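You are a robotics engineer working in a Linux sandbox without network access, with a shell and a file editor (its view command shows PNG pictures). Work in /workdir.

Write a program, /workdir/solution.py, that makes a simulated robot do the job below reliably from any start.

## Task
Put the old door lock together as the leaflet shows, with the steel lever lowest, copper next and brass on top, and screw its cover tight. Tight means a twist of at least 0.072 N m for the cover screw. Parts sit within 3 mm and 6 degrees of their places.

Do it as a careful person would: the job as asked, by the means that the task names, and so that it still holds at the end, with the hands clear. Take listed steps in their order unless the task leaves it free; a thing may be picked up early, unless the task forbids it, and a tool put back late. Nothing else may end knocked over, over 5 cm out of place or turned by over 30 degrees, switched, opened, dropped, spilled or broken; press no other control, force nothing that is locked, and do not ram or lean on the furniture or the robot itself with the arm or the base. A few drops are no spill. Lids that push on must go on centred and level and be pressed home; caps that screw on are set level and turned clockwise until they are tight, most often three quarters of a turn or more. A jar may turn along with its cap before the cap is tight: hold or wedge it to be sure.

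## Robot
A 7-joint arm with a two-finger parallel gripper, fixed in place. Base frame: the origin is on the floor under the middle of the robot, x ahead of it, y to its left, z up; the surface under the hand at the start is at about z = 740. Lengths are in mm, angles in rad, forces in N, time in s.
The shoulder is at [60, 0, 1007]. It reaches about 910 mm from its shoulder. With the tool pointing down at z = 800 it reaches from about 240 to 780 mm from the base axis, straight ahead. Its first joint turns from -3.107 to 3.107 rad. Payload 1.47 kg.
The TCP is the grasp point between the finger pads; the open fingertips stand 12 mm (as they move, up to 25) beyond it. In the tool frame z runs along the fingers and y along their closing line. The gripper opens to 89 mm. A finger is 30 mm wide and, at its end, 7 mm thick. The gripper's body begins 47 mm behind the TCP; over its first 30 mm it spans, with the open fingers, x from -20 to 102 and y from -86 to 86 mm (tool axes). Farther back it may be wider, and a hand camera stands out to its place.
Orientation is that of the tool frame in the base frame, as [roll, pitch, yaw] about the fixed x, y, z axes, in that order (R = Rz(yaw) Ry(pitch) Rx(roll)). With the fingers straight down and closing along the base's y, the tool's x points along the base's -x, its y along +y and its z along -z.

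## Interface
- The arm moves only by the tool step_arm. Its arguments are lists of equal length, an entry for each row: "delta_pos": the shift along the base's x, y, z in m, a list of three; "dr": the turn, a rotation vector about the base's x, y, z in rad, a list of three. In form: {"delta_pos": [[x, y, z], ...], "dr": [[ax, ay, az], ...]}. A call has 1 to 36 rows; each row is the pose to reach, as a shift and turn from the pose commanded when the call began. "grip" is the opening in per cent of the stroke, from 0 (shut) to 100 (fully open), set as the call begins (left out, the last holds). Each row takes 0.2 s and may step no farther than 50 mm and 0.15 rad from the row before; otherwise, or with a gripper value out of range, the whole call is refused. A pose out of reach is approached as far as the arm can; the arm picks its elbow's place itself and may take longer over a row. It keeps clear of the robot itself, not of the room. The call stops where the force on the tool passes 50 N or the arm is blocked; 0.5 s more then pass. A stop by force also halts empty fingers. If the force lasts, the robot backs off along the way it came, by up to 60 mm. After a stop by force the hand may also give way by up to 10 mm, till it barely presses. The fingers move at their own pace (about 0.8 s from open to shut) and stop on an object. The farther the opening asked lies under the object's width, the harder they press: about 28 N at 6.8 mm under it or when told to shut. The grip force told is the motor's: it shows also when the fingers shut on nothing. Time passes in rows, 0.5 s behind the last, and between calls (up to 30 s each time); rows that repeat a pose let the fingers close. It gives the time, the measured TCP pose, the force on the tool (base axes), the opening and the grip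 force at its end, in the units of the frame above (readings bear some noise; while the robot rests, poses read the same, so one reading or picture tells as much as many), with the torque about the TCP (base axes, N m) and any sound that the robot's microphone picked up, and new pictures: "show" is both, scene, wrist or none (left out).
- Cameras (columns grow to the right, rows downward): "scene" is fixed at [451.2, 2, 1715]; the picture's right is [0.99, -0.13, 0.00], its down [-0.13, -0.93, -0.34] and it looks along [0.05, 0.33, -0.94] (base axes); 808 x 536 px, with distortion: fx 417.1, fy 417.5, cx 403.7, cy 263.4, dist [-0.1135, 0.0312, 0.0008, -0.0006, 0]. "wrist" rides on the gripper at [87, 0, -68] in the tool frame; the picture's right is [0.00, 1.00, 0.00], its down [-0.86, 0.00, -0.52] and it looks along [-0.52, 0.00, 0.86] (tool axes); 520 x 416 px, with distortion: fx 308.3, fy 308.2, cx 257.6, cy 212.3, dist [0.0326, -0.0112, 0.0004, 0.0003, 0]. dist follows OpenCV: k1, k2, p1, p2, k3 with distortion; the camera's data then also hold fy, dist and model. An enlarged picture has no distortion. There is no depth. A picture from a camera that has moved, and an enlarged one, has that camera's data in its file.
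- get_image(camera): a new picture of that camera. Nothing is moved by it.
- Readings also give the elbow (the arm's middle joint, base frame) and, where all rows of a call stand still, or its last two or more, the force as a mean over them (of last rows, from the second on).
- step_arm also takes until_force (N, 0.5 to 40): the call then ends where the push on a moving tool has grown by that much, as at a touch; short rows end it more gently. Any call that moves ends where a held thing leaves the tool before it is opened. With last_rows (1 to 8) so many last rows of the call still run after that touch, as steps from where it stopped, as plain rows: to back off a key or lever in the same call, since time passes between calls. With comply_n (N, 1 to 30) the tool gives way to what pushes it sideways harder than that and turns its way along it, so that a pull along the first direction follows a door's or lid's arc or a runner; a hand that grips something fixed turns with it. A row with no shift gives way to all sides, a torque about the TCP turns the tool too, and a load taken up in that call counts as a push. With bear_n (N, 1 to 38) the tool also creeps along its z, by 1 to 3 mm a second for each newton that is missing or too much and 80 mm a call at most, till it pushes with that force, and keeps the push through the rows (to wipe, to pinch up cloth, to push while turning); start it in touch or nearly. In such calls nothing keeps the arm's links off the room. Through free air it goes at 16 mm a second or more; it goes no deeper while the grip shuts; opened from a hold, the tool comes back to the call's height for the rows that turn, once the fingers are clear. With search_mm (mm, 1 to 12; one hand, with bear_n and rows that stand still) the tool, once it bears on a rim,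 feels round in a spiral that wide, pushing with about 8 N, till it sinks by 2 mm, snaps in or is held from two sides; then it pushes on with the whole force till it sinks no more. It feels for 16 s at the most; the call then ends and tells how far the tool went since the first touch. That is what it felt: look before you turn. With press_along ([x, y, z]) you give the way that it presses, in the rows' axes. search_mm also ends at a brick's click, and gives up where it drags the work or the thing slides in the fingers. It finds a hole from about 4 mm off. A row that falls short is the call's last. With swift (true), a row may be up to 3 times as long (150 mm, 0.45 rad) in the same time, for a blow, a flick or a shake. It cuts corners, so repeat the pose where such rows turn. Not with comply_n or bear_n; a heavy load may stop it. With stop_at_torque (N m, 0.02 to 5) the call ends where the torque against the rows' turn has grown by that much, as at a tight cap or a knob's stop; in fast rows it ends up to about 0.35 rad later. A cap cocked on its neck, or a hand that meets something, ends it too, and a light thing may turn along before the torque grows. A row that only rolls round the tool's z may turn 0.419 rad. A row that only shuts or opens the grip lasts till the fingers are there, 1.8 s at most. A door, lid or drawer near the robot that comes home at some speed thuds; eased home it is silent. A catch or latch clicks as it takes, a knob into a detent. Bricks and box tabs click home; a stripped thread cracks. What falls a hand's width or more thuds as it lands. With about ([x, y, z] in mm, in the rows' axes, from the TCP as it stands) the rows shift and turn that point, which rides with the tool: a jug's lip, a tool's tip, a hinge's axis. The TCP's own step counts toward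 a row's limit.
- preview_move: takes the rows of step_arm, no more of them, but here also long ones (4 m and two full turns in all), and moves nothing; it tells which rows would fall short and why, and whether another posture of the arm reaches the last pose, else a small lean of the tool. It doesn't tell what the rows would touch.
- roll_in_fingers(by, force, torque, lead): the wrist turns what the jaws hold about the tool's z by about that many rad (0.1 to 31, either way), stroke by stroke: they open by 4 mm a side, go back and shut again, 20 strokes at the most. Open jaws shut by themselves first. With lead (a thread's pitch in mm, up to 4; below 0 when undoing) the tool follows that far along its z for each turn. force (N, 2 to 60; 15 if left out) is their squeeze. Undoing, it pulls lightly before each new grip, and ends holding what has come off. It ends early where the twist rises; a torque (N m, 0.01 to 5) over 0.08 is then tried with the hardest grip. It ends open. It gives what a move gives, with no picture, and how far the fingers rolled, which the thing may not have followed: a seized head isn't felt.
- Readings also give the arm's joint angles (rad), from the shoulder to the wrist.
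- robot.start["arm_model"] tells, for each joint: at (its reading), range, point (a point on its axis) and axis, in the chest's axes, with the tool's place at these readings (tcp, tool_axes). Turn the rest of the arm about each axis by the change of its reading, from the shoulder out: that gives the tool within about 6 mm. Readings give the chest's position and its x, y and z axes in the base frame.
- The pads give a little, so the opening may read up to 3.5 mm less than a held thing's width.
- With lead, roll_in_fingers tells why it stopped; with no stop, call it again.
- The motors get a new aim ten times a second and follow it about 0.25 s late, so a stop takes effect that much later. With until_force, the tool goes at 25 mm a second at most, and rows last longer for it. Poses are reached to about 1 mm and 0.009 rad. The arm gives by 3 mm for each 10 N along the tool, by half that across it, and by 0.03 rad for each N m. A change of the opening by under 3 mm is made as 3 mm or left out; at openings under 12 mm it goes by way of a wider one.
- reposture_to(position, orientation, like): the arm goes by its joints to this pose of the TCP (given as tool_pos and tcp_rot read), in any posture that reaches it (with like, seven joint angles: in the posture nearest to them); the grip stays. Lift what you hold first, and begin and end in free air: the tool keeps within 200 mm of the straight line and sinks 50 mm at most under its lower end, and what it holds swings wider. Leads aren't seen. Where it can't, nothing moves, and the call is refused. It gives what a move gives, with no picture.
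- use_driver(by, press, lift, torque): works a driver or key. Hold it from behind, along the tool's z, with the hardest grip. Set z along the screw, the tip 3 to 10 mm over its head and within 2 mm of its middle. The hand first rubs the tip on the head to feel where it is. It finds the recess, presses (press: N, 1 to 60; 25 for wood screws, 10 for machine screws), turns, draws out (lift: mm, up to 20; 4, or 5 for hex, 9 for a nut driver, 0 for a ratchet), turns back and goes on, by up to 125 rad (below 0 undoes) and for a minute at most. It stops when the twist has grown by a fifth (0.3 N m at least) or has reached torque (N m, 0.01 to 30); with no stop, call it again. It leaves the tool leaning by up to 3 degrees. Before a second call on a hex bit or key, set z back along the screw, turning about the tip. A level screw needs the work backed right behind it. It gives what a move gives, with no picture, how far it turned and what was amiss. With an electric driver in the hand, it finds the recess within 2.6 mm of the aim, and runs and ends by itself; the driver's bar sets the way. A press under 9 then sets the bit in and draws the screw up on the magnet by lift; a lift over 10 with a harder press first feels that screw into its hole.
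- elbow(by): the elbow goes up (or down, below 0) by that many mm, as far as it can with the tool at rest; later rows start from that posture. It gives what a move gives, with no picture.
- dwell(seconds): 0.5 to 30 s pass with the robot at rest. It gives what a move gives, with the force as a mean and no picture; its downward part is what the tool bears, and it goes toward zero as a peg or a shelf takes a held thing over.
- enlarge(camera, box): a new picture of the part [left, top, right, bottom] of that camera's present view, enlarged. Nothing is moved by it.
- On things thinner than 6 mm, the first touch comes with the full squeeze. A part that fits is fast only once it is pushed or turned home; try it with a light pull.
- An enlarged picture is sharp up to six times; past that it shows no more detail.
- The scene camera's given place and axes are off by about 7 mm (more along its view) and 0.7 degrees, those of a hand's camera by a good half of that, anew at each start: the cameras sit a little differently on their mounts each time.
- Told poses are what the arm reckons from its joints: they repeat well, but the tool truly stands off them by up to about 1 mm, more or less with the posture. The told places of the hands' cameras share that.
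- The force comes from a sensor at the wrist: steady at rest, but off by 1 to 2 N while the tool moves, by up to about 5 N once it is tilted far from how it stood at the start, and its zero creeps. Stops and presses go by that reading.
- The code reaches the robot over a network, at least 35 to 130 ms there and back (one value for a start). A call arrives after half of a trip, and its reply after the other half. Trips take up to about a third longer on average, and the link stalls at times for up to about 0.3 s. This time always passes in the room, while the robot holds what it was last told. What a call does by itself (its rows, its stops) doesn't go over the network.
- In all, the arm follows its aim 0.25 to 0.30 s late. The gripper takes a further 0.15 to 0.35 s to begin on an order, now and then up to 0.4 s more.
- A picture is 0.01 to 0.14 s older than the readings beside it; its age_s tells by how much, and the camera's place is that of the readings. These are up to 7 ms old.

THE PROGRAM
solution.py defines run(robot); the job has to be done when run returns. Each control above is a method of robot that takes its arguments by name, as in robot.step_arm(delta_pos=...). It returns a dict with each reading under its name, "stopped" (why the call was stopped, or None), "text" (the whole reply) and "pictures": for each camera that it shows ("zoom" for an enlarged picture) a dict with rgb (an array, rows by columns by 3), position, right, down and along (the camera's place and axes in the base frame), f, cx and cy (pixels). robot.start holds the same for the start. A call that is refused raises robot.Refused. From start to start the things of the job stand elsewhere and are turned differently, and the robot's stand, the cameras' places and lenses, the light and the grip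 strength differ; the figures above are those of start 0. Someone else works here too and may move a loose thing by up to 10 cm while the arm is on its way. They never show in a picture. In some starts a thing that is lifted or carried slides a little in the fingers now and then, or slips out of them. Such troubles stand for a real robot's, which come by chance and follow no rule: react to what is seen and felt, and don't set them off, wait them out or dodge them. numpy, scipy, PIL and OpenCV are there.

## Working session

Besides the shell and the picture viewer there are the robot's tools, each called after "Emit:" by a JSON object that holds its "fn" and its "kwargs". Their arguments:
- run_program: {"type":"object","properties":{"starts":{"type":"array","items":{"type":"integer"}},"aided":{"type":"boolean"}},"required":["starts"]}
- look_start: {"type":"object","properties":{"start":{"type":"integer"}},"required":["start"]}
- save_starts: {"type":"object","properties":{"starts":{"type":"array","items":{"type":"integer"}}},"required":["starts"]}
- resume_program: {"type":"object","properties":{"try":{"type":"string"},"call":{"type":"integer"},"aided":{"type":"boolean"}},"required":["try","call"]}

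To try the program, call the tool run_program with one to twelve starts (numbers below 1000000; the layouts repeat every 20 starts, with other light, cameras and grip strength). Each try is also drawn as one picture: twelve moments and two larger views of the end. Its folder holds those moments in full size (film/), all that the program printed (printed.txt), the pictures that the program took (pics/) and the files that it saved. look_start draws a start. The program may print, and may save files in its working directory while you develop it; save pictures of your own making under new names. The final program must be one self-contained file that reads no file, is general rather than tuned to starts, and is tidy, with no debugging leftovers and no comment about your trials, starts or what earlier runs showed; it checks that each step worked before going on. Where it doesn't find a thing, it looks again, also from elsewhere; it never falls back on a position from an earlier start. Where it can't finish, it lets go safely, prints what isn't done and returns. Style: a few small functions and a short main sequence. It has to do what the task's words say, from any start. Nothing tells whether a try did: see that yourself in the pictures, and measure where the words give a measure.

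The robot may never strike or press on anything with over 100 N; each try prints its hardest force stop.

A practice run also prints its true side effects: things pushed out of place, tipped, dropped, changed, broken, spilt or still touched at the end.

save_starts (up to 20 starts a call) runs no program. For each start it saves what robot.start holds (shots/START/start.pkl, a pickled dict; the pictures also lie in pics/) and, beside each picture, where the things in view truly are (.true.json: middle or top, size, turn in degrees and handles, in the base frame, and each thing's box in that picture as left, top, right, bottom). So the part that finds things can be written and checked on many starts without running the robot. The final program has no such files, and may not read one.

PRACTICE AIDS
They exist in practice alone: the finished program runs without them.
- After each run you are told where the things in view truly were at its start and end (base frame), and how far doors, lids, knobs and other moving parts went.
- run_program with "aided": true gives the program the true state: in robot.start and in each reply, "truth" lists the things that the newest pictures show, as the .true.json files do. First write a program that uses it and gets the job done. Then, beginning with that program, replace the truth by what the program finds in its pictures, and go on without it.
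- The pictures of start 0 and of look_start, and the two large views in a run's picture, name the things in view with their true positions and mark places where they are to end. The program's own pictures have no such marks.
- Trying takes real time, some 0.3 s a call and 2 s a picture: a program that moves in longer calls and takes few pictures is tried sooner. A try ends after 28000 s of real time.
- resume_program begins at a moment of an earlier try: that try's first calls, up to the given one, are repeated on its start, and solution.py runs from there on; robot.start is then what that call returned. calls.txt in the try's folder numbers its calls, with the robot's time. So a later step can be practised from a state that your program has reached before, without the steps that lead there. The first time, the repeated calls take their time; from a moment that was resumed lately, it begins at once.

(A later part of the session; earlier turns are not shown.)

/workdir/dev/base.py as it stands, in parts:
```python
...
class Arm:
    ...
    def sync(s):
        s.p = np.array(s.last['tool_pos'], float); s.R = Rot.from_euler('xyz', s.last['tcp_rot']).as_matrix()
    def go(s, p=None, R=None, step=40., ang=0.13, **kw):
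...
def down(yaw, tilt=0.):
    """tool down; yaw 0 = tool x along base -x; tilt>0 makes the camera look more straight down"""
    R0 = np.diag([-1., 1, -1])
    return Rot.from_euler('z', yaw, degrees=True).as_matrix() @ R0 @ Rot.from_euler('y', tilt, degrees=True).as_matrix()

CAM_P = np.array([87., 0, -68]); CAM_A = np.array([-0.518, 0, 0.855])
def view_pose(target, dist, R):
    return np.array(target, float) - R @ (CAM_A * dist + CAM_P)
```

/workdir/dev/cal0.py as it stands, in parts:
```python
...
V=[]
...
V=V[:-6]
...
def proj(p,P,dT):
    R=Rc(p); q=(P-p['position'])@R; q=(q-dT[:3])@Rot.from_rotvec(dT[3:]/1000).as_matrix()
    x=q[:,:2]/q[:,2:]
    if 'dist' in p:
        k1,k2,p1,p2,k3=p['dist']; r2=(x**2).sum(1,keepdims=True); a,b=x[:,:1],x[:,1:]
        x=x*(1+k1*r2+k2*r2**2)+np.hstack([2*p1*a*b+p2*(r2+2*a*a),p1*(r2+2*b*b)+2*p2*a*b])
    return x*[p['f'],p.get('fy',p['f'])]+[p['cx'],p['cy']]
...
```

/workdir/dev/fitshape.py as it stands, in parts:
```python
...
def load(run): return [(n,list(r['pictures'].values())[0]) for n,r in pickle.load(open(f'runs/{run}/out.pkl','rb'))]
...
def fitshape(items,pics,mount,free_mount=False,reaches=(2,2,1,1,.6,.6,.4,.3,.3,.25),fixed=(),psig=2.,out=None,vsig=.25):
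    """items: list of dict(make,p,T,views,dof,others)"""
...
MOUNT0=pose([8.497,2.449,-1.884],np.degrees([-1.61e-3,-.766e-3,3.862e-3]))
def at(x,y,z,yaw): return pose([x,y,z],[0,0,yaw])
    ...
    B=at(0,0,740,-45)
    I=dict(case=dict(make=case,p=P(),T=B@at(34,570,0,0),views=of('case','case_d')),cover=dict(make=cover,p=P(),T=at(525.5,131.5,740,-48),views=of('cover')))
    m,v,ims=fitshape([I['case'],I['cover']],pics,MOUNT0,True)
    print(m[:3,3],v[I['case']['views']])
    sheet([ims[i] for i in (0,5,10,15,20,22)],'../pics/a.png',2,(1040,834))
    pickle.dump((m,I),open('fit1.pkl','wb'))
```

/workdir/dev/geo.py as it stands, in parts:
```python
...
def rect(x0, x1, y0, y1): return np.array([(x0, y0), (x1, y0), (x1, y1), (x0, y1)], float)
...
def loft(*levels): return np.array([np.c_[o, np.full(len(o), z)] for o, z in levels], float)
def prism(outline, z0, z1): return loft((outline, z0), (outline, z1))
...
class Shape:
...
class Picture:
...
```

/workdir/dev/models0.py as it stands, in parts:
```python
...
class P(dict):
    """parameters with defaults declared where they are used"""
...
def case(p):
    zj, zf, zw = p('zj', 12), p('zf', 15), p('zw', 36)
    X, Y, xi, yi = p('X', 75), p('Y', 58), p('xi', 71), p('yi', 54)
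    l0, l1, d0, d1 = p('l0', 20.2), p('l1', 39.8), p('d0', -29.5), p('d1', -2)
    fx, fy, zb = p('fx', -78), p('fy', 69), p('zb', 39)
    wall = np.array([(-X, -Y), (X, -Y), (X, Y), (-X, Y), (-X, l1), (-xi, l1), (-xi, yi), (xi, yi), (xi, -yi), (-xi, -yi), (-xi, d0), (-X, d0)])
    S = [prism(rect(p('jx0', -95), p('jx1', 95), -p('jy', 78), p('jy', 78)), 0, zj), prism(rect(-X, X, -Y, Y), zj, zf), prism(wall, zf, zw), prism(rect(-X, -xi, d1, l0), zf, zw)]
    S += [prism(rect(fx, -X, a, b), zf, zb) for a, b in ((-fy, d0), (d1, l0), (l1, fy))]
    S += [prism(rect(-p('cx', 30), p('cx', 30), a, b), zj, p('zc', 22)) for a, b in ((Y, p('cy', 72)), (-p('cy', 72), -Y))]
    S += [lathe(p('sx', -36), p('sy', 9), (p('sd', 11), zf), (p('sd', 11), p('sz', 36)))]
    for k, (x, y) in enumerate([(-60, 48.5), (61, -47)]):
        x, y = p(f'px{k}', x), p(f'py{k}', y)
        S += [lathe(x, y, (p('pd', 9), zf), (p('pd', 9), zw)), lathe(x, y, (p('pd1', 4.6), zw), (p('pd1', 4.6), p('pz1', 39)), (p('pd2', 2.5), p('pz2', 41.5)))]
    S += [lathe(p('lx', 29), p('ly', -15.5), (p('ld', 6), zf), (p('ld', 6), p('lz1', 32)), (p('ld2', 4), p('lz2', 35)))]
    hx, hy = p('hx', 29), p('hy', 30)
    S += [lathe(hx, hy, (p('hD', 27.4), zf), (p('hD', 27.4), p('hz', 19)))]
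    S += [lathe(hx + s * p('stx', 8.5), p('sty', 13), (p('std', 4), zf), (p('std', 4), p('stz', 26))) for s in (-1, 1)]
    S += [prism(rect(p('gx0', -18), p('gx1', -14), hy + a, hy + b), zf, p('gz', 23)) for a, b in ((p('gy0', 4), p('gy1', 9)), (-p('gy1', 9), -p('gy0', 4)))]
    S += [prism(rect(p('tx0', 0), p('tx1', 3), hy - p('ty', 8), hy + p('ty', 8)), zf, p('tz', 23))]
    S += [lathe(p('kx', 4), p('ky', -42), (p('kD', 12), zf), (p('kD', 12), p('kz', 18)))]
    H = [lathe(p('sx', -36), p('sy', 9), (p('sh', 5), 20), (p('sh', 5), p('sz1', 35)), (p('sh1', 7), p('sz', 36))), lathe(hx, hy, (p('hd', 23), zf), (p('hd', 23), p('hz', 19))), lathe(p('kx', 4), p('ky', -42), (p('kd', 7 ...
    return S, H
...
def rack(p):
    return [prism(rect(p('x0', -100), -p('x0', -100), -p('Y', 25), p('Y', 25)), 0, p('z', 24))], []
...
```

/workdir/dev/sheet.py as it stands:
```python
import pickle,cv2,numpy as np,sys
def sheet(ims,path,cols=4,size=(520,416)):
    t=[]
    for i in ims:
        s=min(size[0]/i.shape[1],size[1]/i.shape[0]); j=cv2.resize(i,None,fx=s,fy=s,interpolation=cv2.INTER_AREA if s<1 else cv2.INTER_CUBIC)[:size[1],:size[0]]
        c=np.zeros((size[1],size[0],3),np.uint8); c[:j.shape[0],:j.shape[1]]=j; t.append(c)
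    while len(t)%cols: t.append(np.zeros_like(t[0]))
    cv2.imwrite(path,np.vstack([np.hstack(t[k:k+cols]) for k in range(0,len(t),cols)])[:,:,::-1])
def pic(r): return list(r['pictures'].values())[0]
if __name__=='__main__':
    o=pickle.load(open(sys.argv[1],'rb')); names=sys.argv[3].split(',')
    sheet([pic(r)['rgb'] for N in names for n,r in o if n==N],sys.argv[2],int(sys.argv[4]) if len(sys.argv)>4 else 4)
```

View /workdir/pics/a.png

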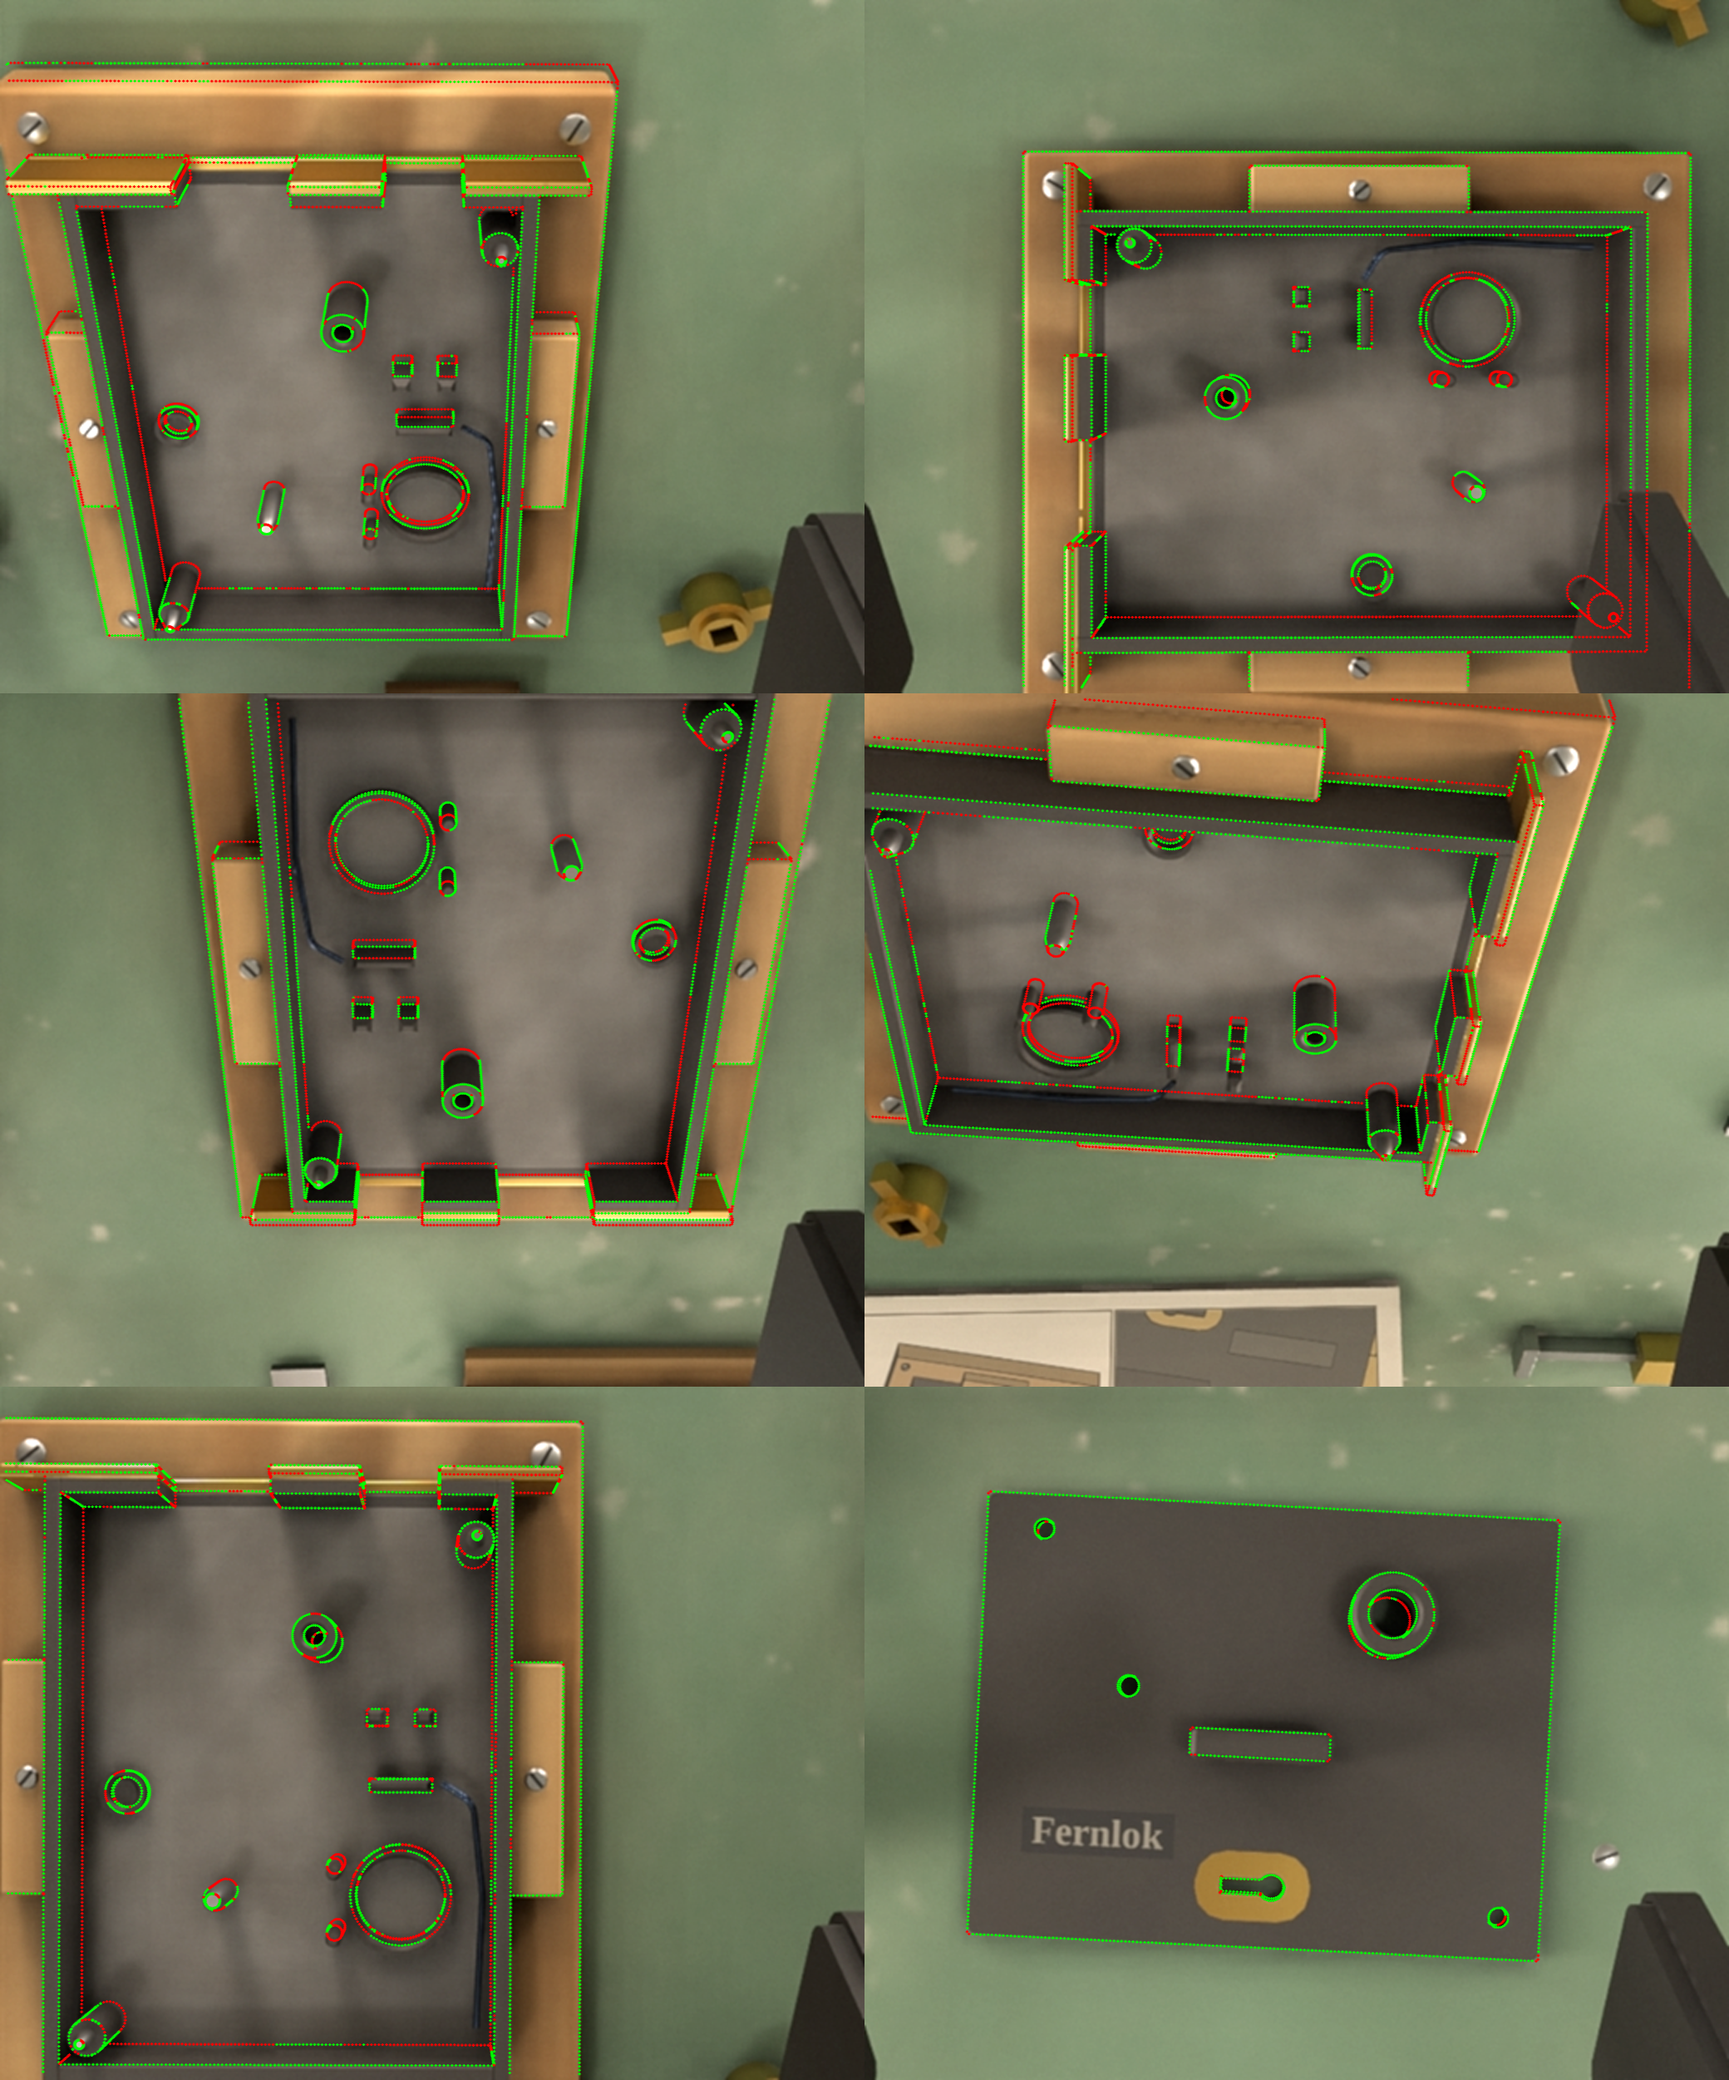

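```bash
cd /workdir/dev && cat > tri.py <<'EOF'
from cal0 import *
dT=np.array([8.497,2.449,-1.884,-1.61,-0.766,3.862])
c=2**-.5
def loc(P): return np.array([c*(P[0]-P[1])-34.3,c*(P[0]+P[1])-570.1,P[2]-740])
F=dict(boss={7:(266,349),33:(357,158),48:(442,134),49:(186,134),74:(109,97),75:(83,273),77:(481,300)},
pin={9:(142,283),35:(282,284),51:(309,191),77:(165,193)},corner={6:(200,263),32:(231,215),48:(242,252),74:(210,262)},
ring={8:(106,250),34:(277,315),50:(340,163),76:(164,130)},post={8:(72,81),34:(52,343),50:(374,381)},jigscrew={6:(289,104),32:(137,140),74:(306,238)},
clampscrew={8:(277,140),34:(129,145),50:(182,308)},keyring={9:(20,142),35:(146,395),51:(412,281),77:(302,57)},
stop={8:(27,240),35:(239,136),50:(421,205),76:(196,104)},plate={8:(104,144),34:(135,314),50:(344,304)},
wallcorner={6:(245,185),32:(163,174),48:(207,290)},facecorner={6:(305,182),32:(164,116),48:(150,291)},notch={6:(155,184),32:(163,264),48:(292,292)},sill={6:(155,171),32:(198,268),48:(297,229)})
for n,f in F.items():
    s=least_squares(lambda P:np.concatenate([(proj(V[v][1],P[None],dT)[0]-np.array(uv)/.9976)*270/V[v][1]['f'] for v,uv in f.items()]),[430,380,770])
    print(n,loc(s.x),np.abs(s.fun).max().round(2))
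EOF
python3 tri.py
```

```text
boss [-35.545   8.992  36.438] 0.36
pin [ 29.768 -16.16   36.917] 0.44
corner [-59.265  48.839  42.661] 0.32
ring [31.357 29.458 25.201] 0.58
post [-15.9    23.502  32.539] 0.35
jigscrew [-83.825  67.771  18.87 ] 0.56
clampscrew [ 0.258 64.215 29.206] 0.26
keyring [  3.824 -41.428  23.64 ] 0.67
stop [23.424 13.345 31.4  ] 1.44
plate [ 1.247 29.517 29.347] 0.2
wallcorner [-73.657  57.609  37.342] 0.37
facecorner [-73.851  69.406  36.795] 0.56
notch [-73.871  39.81   37.52 ] 0.41
sill [-70.141  39.968  21.553] 0.54
```

```bash
cd /workdir/dev && python3 - <<'EOF'
s=open('models0.py').read()
for a,b in [("p('zj', 12), p('zf', 15), p('zw', 36)","p('zj', 18), p('zf', 21), p('zw', 37)"),("p('zb', 39)","p('zb', 37)"),("p('zc', 22)","p('zc', 28)"),("p('sz', 36)","p('sz', 37)"),("p('sz1', 35)","p('sz1', 36)"),
 ("[(-60, 48.5), (61, -47)]","[(-59.7, 48.8), (63.7, -46.8)]"),("p('pz1', 39)","p('pz1', 40.5)"),("p('pz2', 41.5)","p('pz2', 43)"),("p('lx', 29), p('ly', -15.5)","p('lx', 30), p('ly', -16)"),("p('lz1', 32)","p('lz1', 34.5)"),("p('lz2', 35)","p('lz2', 37)"),
 ("p('hx', 29), p('hy', 30)\n","p('hx', 31), p('hy', 30)\n"),("p('hz', 19)","p('hz', 25)"),("p('stz', 26)","p('stz', 31)"),("p('kz', 18)","p('kz', 24)"),("p('sx', -36), p('sy', 9), (p('sd', 11)","p('sx', -35.7), p('sy', 9), (p('sd', 11)"),("(p('sh', 5), 20)","(p('sh', 5), 25)"),
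 ("prism(rect(p('gx0', -18), p('gx1', -14), hy + a, hy + b), zf, p('gz', 23)) for a, b in ((p('gy0', 4), p('gy1', 9)), (-p('gy1', 9), -p('gy0', 4)))","loft((rect(p('gx0', -18), p('gx1', -13.5), hy + a, hy + b), zf), (rect(p('gx0', -18), p('gx1', -13.5), hy + a, hy + b), p('gz', 29)), (rect(p('gx0', -18) + 1, p('gx1', -13.5) - 1, hy + a + 1, hy + b - 1), p('gz2', 32.5))) for a, b in ((p('gy0', 3.6), p('gy1', 8.8)), (-p('gy1', 9), -p('gy0', 4)))"),
 ("p('tz', 23)","p('tz', 28)"),("prism(rect(fx, -X, a, b), zf, zb)","prism(rect(fx, -X, a, b), zj, zb)")]:
    assert a in s,a; s=s.replace(a,b)
open('models0.py','w').write(s)
s=open('fitshape.py').read()
s=s.replace("T=B@at(34,570,0,0)","T=B@at(34.3,570.1,0,0)").replace("pics,MOUNT0,True)","pics,MOUNT0,True,reaches=(1,1,.6,.6,.4,.3,.3,.25),psig=1)").replace("(0,5,10,15,20,22)],'../pics/a.png',2,(1040,834))","(1,3,8,12,13,18)],'../pics/a.png',3,(690,554))")
open('fitshape.py','w').write(s)
EOF
time python3 fitshape.py
```

```text
mount [-1.19  0.55 -1.05  0.25  0.26 -0.14]
[(0, 2, 0.62, 0.232), (0, 3, 0.71, 0.116), (0, 4, 0.67, 0.122), (0, 5, 0.71, 0.101), (0, 6, 0.67, 0.115), (0, 17, 0.62, 0.188), (0, 18, 0.79, 0.095), (0, 19, 0.78, 0.1), (0, 20, 0.69, 0.114), (0, 21, 0.54, 0.139), (0, 27, 0.72, 0.146), (0, 28, 0.8, 0.116), (0, 29, 0.77, 0.122), (0, 30, 0.66, 0.112), (0, 31, 0.59, 0.132), (0, 42, 0.65, 0.194), (0, 43, 0.76, 0.127), (0, 44, 0.77, 0.123), (0, 45, 0.8, 0.099), (0, 46, 0.71, 0.119), (0, 47, 0.61, 0.209), (1, 7, 0.72, 0.187), (1, 16, 0.81, 0.151), (1, 32, 0.78, 0.165), (1, 41, 0.78, 0.175), (1, 54, 0.76, 0.177)]
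case [427.51 378.85 740.  ] [ -0.    -0.   -45.11]
   zj=15.47, zf=19.48, zw=35.24, X=74.82, Y=57.98, xi=70.90, yi=54.07, l0=20.08, l1=39.79, d0=-29.88, d1=-2.13, fx=-78.12, fy=69.73, zb=35.19, jx0=-94.80, jx1=95.24, jy=77.82, cy=71.97, cx=29.91, zc=25.99, sx=-35.95, sy=8.99, sd=11.03, sz=35.27, px0=-59.93, py0=48.98, pd=9.06, pd1=4.33, pz1=39.25, pd2=2.16, pz2=41.51, px1=64.09, py1=-47.06, lx=29.98, ly=-16.00, ld=6.12, lz1=32.34, ld2=3.66, lz2=35.25, hx=31.99, hy=30.01, hD=27.19, hz=22.57, stx=8.48, sty=13.51, std=4.03, stz=30.28, gy0=3.67, gy1=8.71, gx0=-17.88, gx1=-13.95, gz=28.66, gz2=30.45, tx0=-0.02, tx1=3.10, ty=8.05, tz=26.00, kx=4.05, ky=-41.70, kD=12.06, kz=21.92, sh=5.04, sz1=34.81?, sh1=5.19, hd=22.73, kd=7.17
cover [525.43 131.38 740.  ] [ -0.    -0.   -47.87]
   t=3.26, x0=-75.26?, x1=74.20?, Y=57.79, rx0=-18.52?, rx1=16.55?, ry0=-7.89, ry1=-1.13, rz=14.32, hx=30.38?, hy=29.77, hD=20.60, hz1=13.51, hD2=20.66, hz=13.50, hd=12.29, hz2=12.92, hd2=12.70, sx=-36.40?, sy=8.96, sd=5.58, px0=-60.25?, py0=48.78, pd=5.18, px1=63.25?, py1=-46.88, kx=3.40?, ky=-41.93, kd=6.82, kw=3.94, kx0=-9.84?, kt=3.66
[ 7.31  2.99 -2.94] [[ 0.2  -0.05  0.23  0.09  0.02  0.02]
 [ 0.01 -0.4  -0.04  0.04  0.    0.01]
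 [ 0.06 -0.36  0.    0.04  0.01 -0.01]
 [ 0.08 -0.44  0.31  0.05  0.02  0.02]
 [ 0.08 -0.56  0.35  0.04  0.02  0.02]
 [-0.11  0.24  0.14 -0.03  0.03  0.03]
 [-0.02  0.33 -0.22  0.   -0.01  0.01]
 [ 0.05  0.1  -0.12 -0.01 -0.01 -0.01]
 [-0.02  0.25  0.25  0.02 -0.01  0.01]
 [ 0.01  0.16  0.44 -0.   -0.    0.03]
 [-0.28  0.28  0.01  0.01 -0.01 -0.09]
 [-0.28 -0.25 -0.1   0.02 -0.04 -0.07]
 [-0.42 -0.39 -0.27  0.01 -0.01 -0.01]
 [-0.26 -0.15 -0.01  0.02 -0.04 -0.01]
 [-0.41 -0.16 -0.16  0.01 -0.02 -0.03]
 [ 0.15 -0.52  0.1  -0.04 -0.01  0.01]
 [ 0.1  -0.15 -0.36  0.    0.01  0.01]
 [ 0.15 -0.13 -0.41  0.01 -0.    0.02]
 [ 0.07 -0.09 -0.15  0.01  0.01  0.01]
 [ 0.1  -0.33 -0.15 -0.03  0.01  0.  ]
 [ 0.58  0.78  0.13  0.02 -0.01 -0.  ]]
real	0m41.874s
user	0m51.957s
sys	0m1.093s
```

View /workdir/pics/a.png

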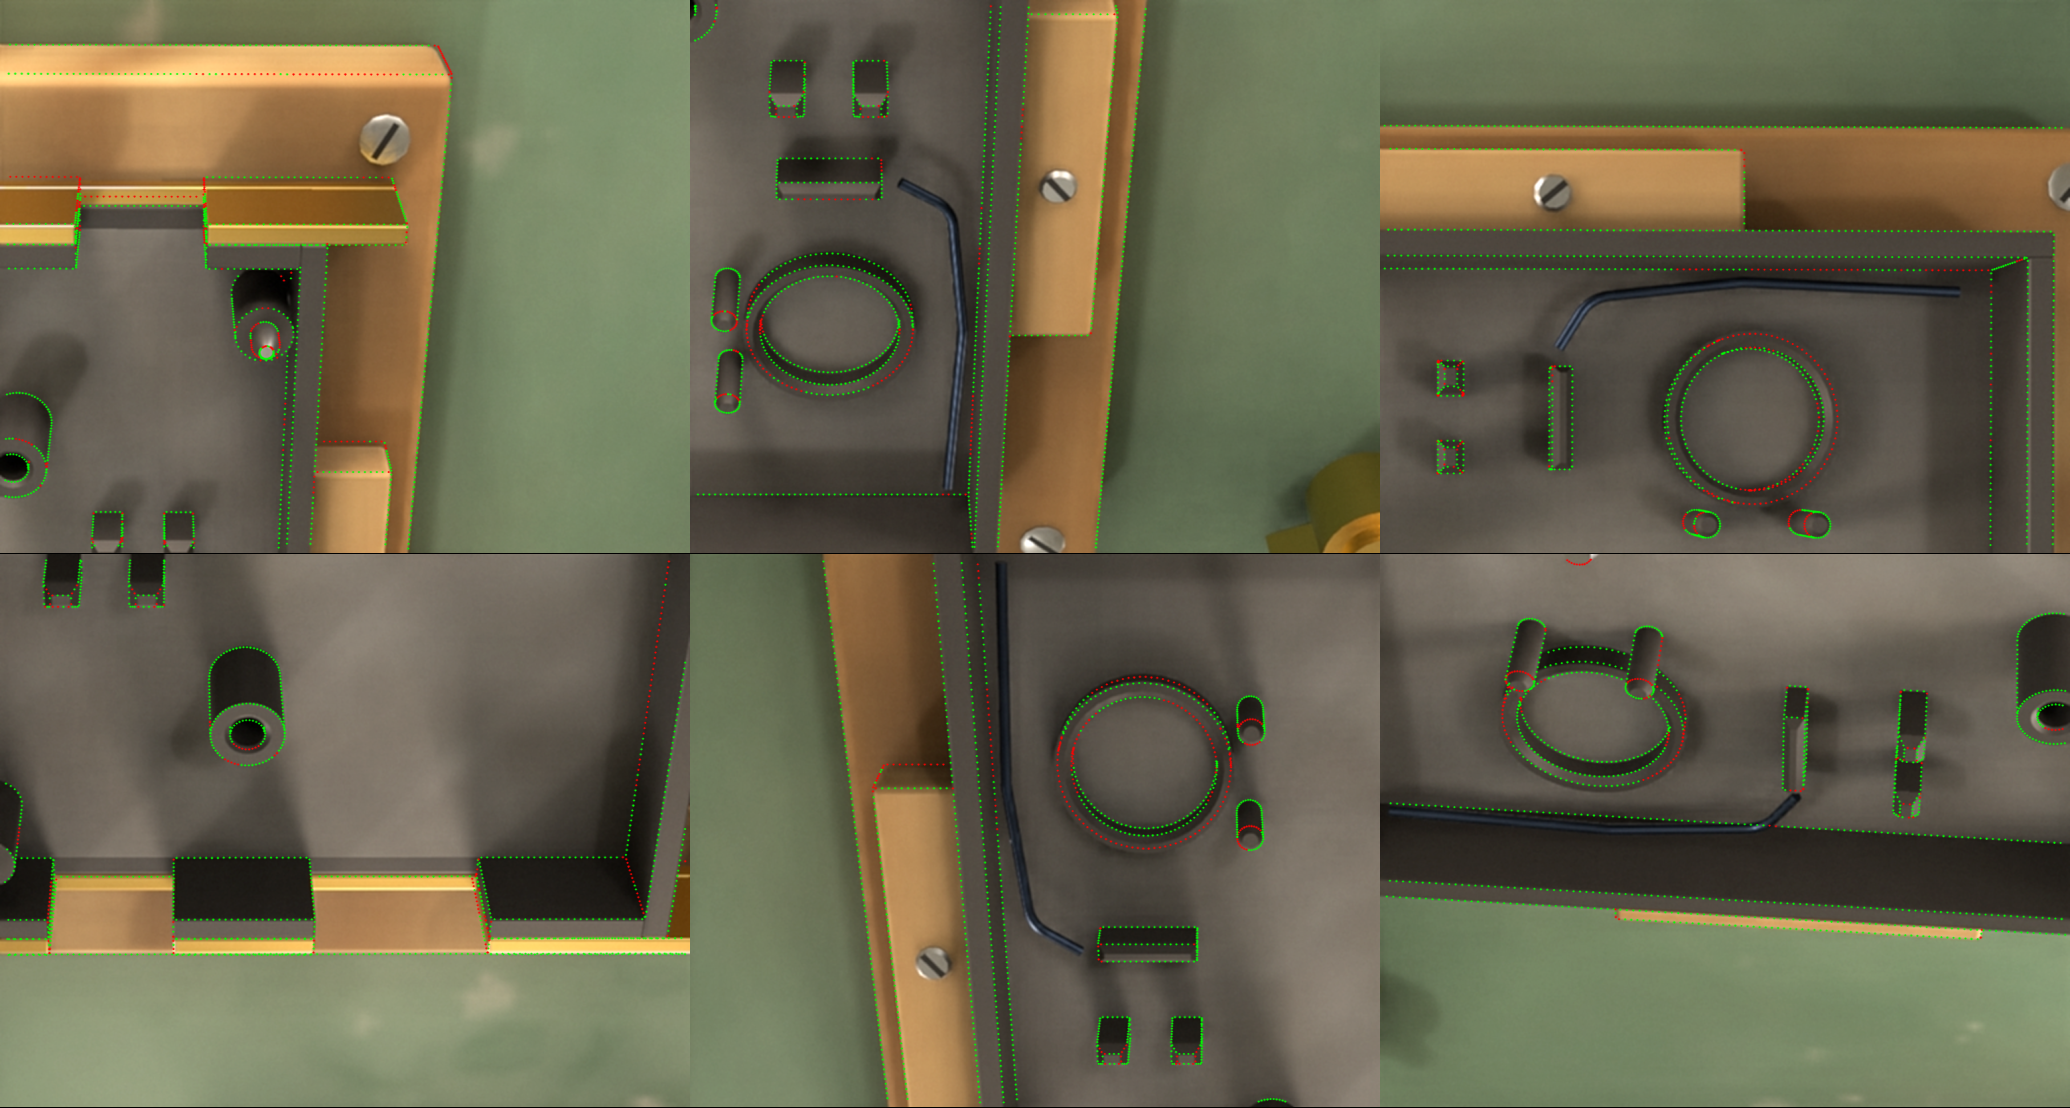

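```bash
cd /workdir/dev && cat > fit2.py <<'EOF'
from fitshape import *
m,_=pickle.load(open('fit1.pkl','rb'))
D=[(n,d) for n,d in load('004_start0')[:-6] if n!='hand']; D+=[(n,d) for n,d in load('003_start0') if not n.startswith('leaf')]
D=[(n,d) for n,d in D if not n.endswith('_w') and not n.startswith('case')]
pics=[Picture(d) for n,d in D]; of=lambda *N:[i for i,(n,d) in enumerate(D) if n in N]
B=at(0,0,740,-45); dof=[2,2,.7,1e-3,1e-3,1]
I=[dict(make=lever,p=P(belly=b,gate=g),T=at(x,y,754,-45)@at(29.5,dy,0,0),views=of('levers'),dof=dof) for x,y,dy,b,g in [(219,481,1,13.6,7),(258,520,1.2,14.8,7.6),(179,441,.7,15.8,8.3)]]
I+=[dict(make=dead,p=P(),T=at(300,596,740,-42.3)@at(0,.5,0,0),views=of('dead'),dof=dof),dict(make=latch,p=P(),T=at(450,659,740,-43.4),views=of('latch'),dof=dof),
 dict(make=hub,p=P(),T=at(584.6,406.2,740,-23.3),views=of('hub'),dof=dof),dict(make=rose,p=P(),T=at(655.6,323,740,-17),views=of('rose'),dof=[2,2,.7,1e-3,1e-3,1e-3]),
 dict(make=rack,p=P(),T=B@at(267.5,610,0,0),views=of('rack','screw','key','knob'),dof=dof),dict(make=screw,p=P(),T=B@at(190,610,16,0),views=of('screw'),dof=[2,2,.7,1e-3,1e-3,1e-3]),
 dict(make=key,p=P(),T=B@at(255,610,4,0),views=of('key'),dof=dof),dict(make=knob,p=P(),T=B@at(335,610,4,0),views=of('knob'),dof=[2,2,.7,1e-3,1e-3,1e-3])]
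rk=Shape(*rack(P()))
for it in I[-3:]: it['others']=[(rk,inv(it['T'])@I[7]['T'])]
m,v,ims=fitshape(I,pics,m,False,reaches=(1.5,1.5,1,1,.6,.6,.4,.3,.3,.25),psig=1.5)
print(len(ims)); k=np.cumsum([0]+[len(it['views']) for it in I]); print(k)
pickle.dump(ims,open('ims.pkl','wb'))
sheet(ims[12:],'../pics/a.png',7,(300,240))
EOF
time python3 fit2.py
```

```text
mount [-0.  0. -0. -0. -0. -0.]
[(0, 1, 0.99, 0.037), (0, 12, 0.98, 0.042), (0, 16, 0.99, 0.047), (0, 27, 0.98, 0.041), (1, 1, 0.89, 0.09), (1, 12, 0.82, 0.118), (1, 16, 0.91, 0.084), (1, 27, 0.87, 0.1), (2, 1, 0.98, 0.051), (2, 12, 0.86, 0.086), (2, 16, 0.96, 0.064), (2, 27, 0.89, 0.096), (3, 0, 0.88, 0.098), (3, 13, 0.89, 0.092), (3, 15, 0.85, 0.09), (3, 28, 0.89, 0.088), (4, 14, 0.87, 0.087), (4, 29, 0.82, 0.122), (5, 10, 0.72, 0.037), (5, 25, 0.75, 0.07), (5, 30, 0.72, 0.091), (6, 9, 0.89, 0.066), (6, 24, 0.76, 0.107), (6, 31, 0.92, 0.05), (7, 3, 0.77, 0.069), (7, 4, 0.98, 0.031), (7, 5, 0.46, 0.067), (7, 6, 0.72, 0.068), (7, 7, 0.99, 0.017), (7, 8, 0.97, 0.023), (7, 18, 0.96, 0.025), (7, 19, 0.99, 0.018), (7, 20, 0.72, 0.063), (7, 21, 0.76, 0.042), (7, 22, 0.93, 0.049), (7, 23, 0.93, 0.062), (7, 32, 0.89, 0.089), (8, 3, 0.67, 0.153), (8, 8, 0.72, 0.151), (8, 18, 0.64, 0.175), (8, 23, 0.65, 0.162), (9, 4, 0.75, 0.112), (9, 7, 0.85, 0.076), (9, 19, 0.75, 0.119), (9, 22, 0.66, 0.094), (10, 5, 0.89, 0.106), (10, 6, 0.98, 0.045), (10, 20, 0.94, 0.078), (10, 21, 0.86, 0.109)]
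lever [240.78 460.85 755.02] [ -0.   -0.  -45.1]
   belly=13.62, gate=6.86, W=12.15, t=0.04, x0=-70.13, x1=10.13, b0=-42.04?, b1=-31.99?, b2=-17.94?, b3=-7.83?, c0=5.21, c1=10.00, c2=4.02, w0=-61.87, w1=-40.16, wy=4.31, g0=-53.84, g1=-48.18, d=6.69
lever [280.42 500.34 755.07] [ -0.     0.   -45.09]
   belly=14.75, gate=7.57, W=12.11, t=0.05, x0=-70.08, x1=10.15, b0=-42.38, b1=-32.38?, b2=-18.15?, b3=-8.31, c0=4.66, c1=10.30, c2=3.95, w0=-61.90, w1=-40.15, wy=4.39, g0=-53.76, g1=-48.13, d=6.76
lever [201.12 421.33 755.1 ] [ -0.    -0.   -45.06]
   belly=16.03, gate=8.45, W=12.17, t=0.05, x0=-70.10, x1=10.12, b0=-41.98?, b1=-32.04?, b2=-18.10, b3=-7.69, c0=5.31, c1=9.89, c2=3.99, w0=-61.97, w1=-40.16, wy=4.31, g0=-53.84, g1=-48.16, d=6.72
dead [300.17 596.87 741.13] [ -0.    -0.   -42.49]
   t=0.30, W=10.03, hw=12.78, x0=-65.58, x1=-31.60, hz=11.02, sx=-0.48, sd=5.07, sz1=13.00?, sd2=3.50?, sz=15.00?, w0=44.61, w1=56.46, wy=3.50
latch [449.84 659.72 739.81] [  0.   -0.  -43.5]
   hw=9.12, x0=-41.98, x1=-6.32, sw=3.11, z1=0.04?, x2=-31.59, hz=11.30?, tx=36.66, sz0=2.36?, sz=4.12?, tw=10.77, tz=13.50?
hub [584.41 406.55 739.1 ] [  0.    -0.   -23.39]
   D=22.02, z1=15.38, d=15.60, z2=18.88, aw=3.02, al=19.51, a0=6.01, a1=13.84, q=4.21
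rose [655.37 323.78 739.73] [ -0.  -0. -17.]
   D=46.12, z1=6.43, D2=42.02, z2=8.17, D3=36.05, z3=7.55, D4=30.00?, z4=9.00?, d=23.15, z5=10.22
rack [621.91 240.75 739.6 ] [ -0.   -0.  -45.1]
   x0=-100.00, Y=24.97, z=23.75
screw [565.15 297.19 755.85] [  0.  -0. -45.]
   d=5.26, z1=15.13?, D=8.47, z2=18.55?, D2=6.56, z3=19.64?
key [611.4  251.33 744.53] [ -0.    -0.   -45.39]
   t=2.03, d=5.86, z1=44.52?, cd=8.10, c0=22.56?, c1=25.25?, bz=54.62?, bw=27.82, bh=21.90, iw=16.91, ih=13.27?
knob [667.84 194.74 743.19] [ -0.  -0. -45.]
   z0=27.80, nd=17.75, d0=24.00?, d1=37.70, d2=45.54, d3=49.74, d4=50.06, d5=44.89, d6=37.40?, d7=20.00?
49
[ 0  4  8 12 16 18 21 24 37 41 45 49]
real	0m15.573s
user	0m15.367s
sys	0m1.521s
```

View /workdir/pics/a.png

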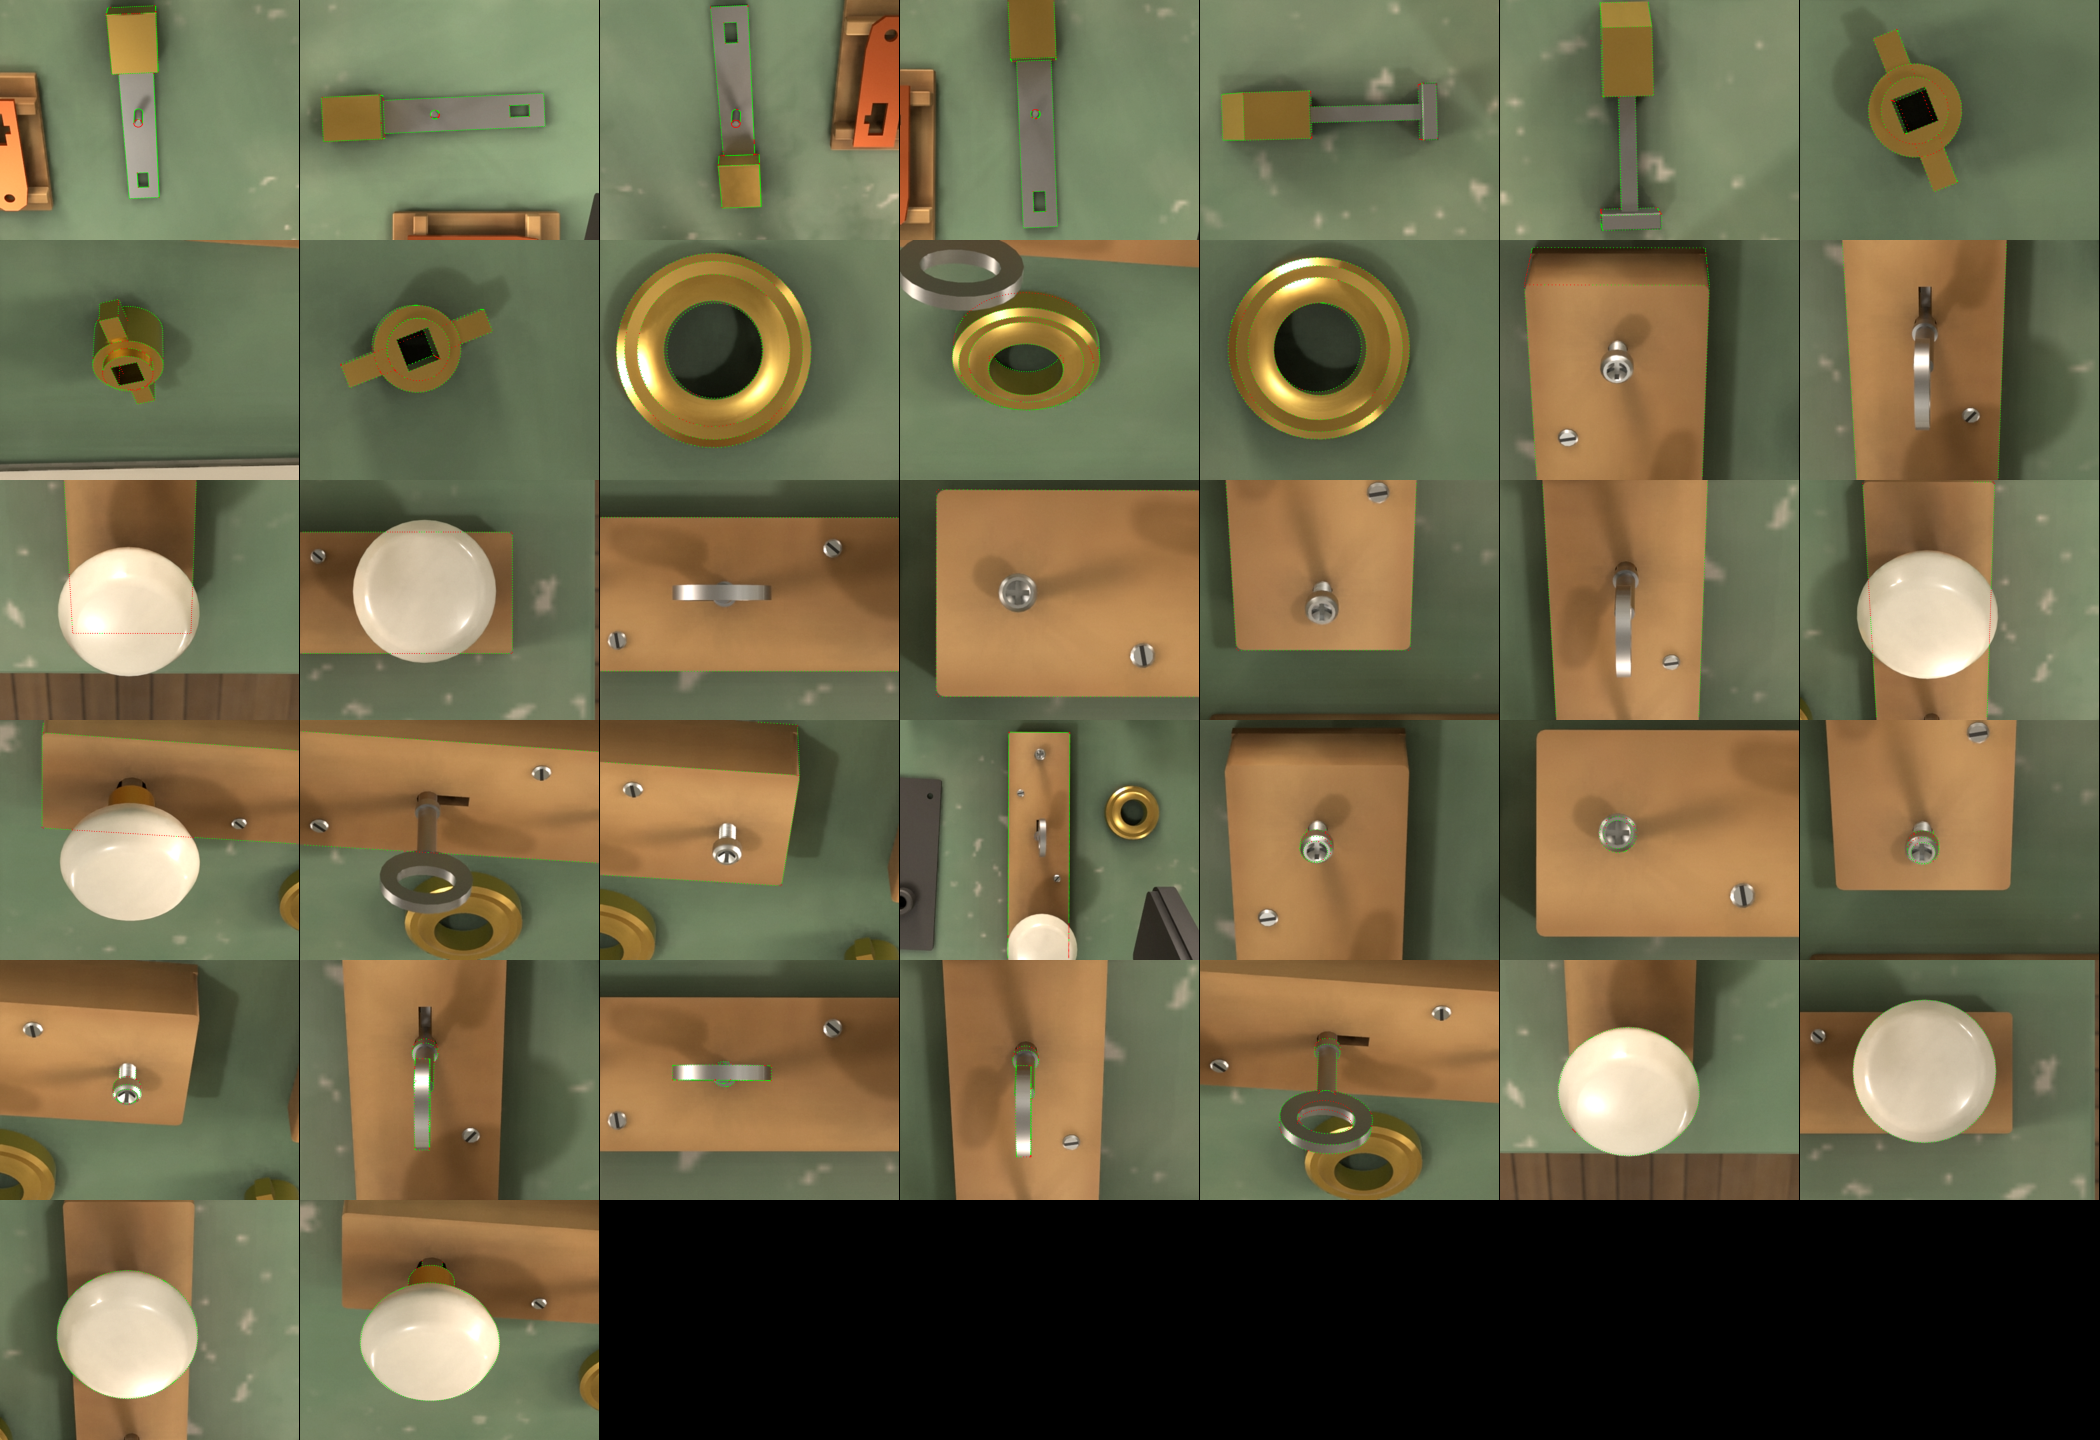

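```bash
cd /workdir && cat dev/base.py > solution.py; cat >> solution.py <<'EOF'

def run(robot):
    a = Arm(robot)
    out = []
    def goto(P, dist, yaw, tilt):
        R = down(yaw, tilt); p = view_pose(P, dist, R)
        a.go(p, R); a.last = robot.dwell(seconds=1.0)
        print(P, yaw, tilt, a.last['joint angles'], np.round(np.array(a.last['tool_pos']) - p, 1))
    def zoom_at(name, P, size):
        R = a.R; d = R.T @ (np.array(P) - a.p) - CAM_P - [0, 8, 0]; z = d @ CAM_A
        cx, cy = 257.6 + 308 * d[1] / z, 212.3 + 308 * (d @ [-.855, 0, -.518]) / z
        w = max(87, size * 308 / z); h = w * .8
        r = robot.enlarge(camera='wrist', box=[int(max(0, cx - w / 2)), int(max(0, cy - h / 2)), int(min(520, cx + w / 2)), int(min(416, cy + h / 2))]); out.append((name, r))
    B = lambda X, Y, z: [(X + Y) / 2 ** .5, (Y - X) / 2 ** .5, z]
    a.go([400, 400, 1050])
    for n, P, size, dist, yaw in [('dead', [300, 596, 748], 150, 250, 38), ('latch', [450, 659, 747], 100, 250, 30), ('hub', [585, 406, 750], 50, 300, 20), ('rose', [656, 323, 744], 60, 300, -10), ('knob', [668, 194, 785], 100, 280, 5),
                             ('key', [612, 251, 785], 70, 280, 10), ('screw', [566, 297, 770], 50, 260, 10), ('cover', [526, 131, 748], 190, 280, 0), ('levers', [219, 481, 755], 130, 280, -20)]:
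        goto(P, dist, yaw, -28); zoom_at(n, P, size)
    # fingertips
    a.go(B(-60, 690, 900), down(-45)); a.go(B(-60, 690, 790))
    for g in (100, 80, 60, 45, 30, 20, 10, 0):
        a.last = robot.step_arm(delta_pos=[[0, 0, 0]] * 6, dr=[[0, 0, 0]] * 6, grip=g, show='wrist'); out.append(('finger', a.last))
        w = a.last['width']
        r = robot.step_arm(delta_pos=[[0, 0, -.003 * k] for k in range(1, 16)], dr=[[0, 0, 0]] * 15, until_force=3)
        r2 = robot.dwell(seconds=1)
        print(g, w, r['stopped'], r['tool_pos'], r['force'], r2['tool_pos'], r2['force'])
        if g == 100: print(r['text'])
        a.last = r2; a.sync(); a.go(B(-60, 690, 780), down(-45)); print('  ', np.round(np.array(a.last['tool_pos']) - a.p, 1))
    # small moves
    for d in [(0, 0, 0), (0.2, 0, 0), (0.2, 0, 0), (0.2, 0, 0), (.5, 0, 0), (-.5, 0, 0), (-.5, 0, 0), (0, 1, 0), (0, -1, 0), (0, 0, 10), (0, 0, -10), (20, 0, 0), (-20, 0, 0)]:
        a.go(a.p + d); e = np.round(np.array(a.last['tool_pos']) - a.p, 1)
        r = robot.dwell(seconds=.5); e2 = np.round(np.array(r['tool_pos']) - a.p, 1)
        r = robot.dwell(seconds=2); print(d, e, e2, np.round(np.array(r['tool_pos']) - a.p, 1), r['tcp_rot'], r['force'], r['moment'])
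    print(r['text'])
    print(robot.preview_move(delta_pos=[[.3, .3, 0]], dr=[[0, 0, 0]]))
    print(robot.preview_move(delta_pos=[[0, 0, 0]], dr=[[0, 0, 2.]]))
    print(robot.preview_move(delta_pos=[[0, 0, 0.01]], dr=[[0, 0, 0]]))
    out.append(('full', robot.enlarge(camera='wrist', box=[0, 0, 520, 416]))); print(out[-1][1]['text'])
    out.append(('full', robot.enlarge(camera='wrist', box=[100, 0, 300, 416]))); print(out[-1][1]['text'])
    pickle.dump(out, open('out.pkl', 'wb'))
EOF
```

```text
(no output)
```

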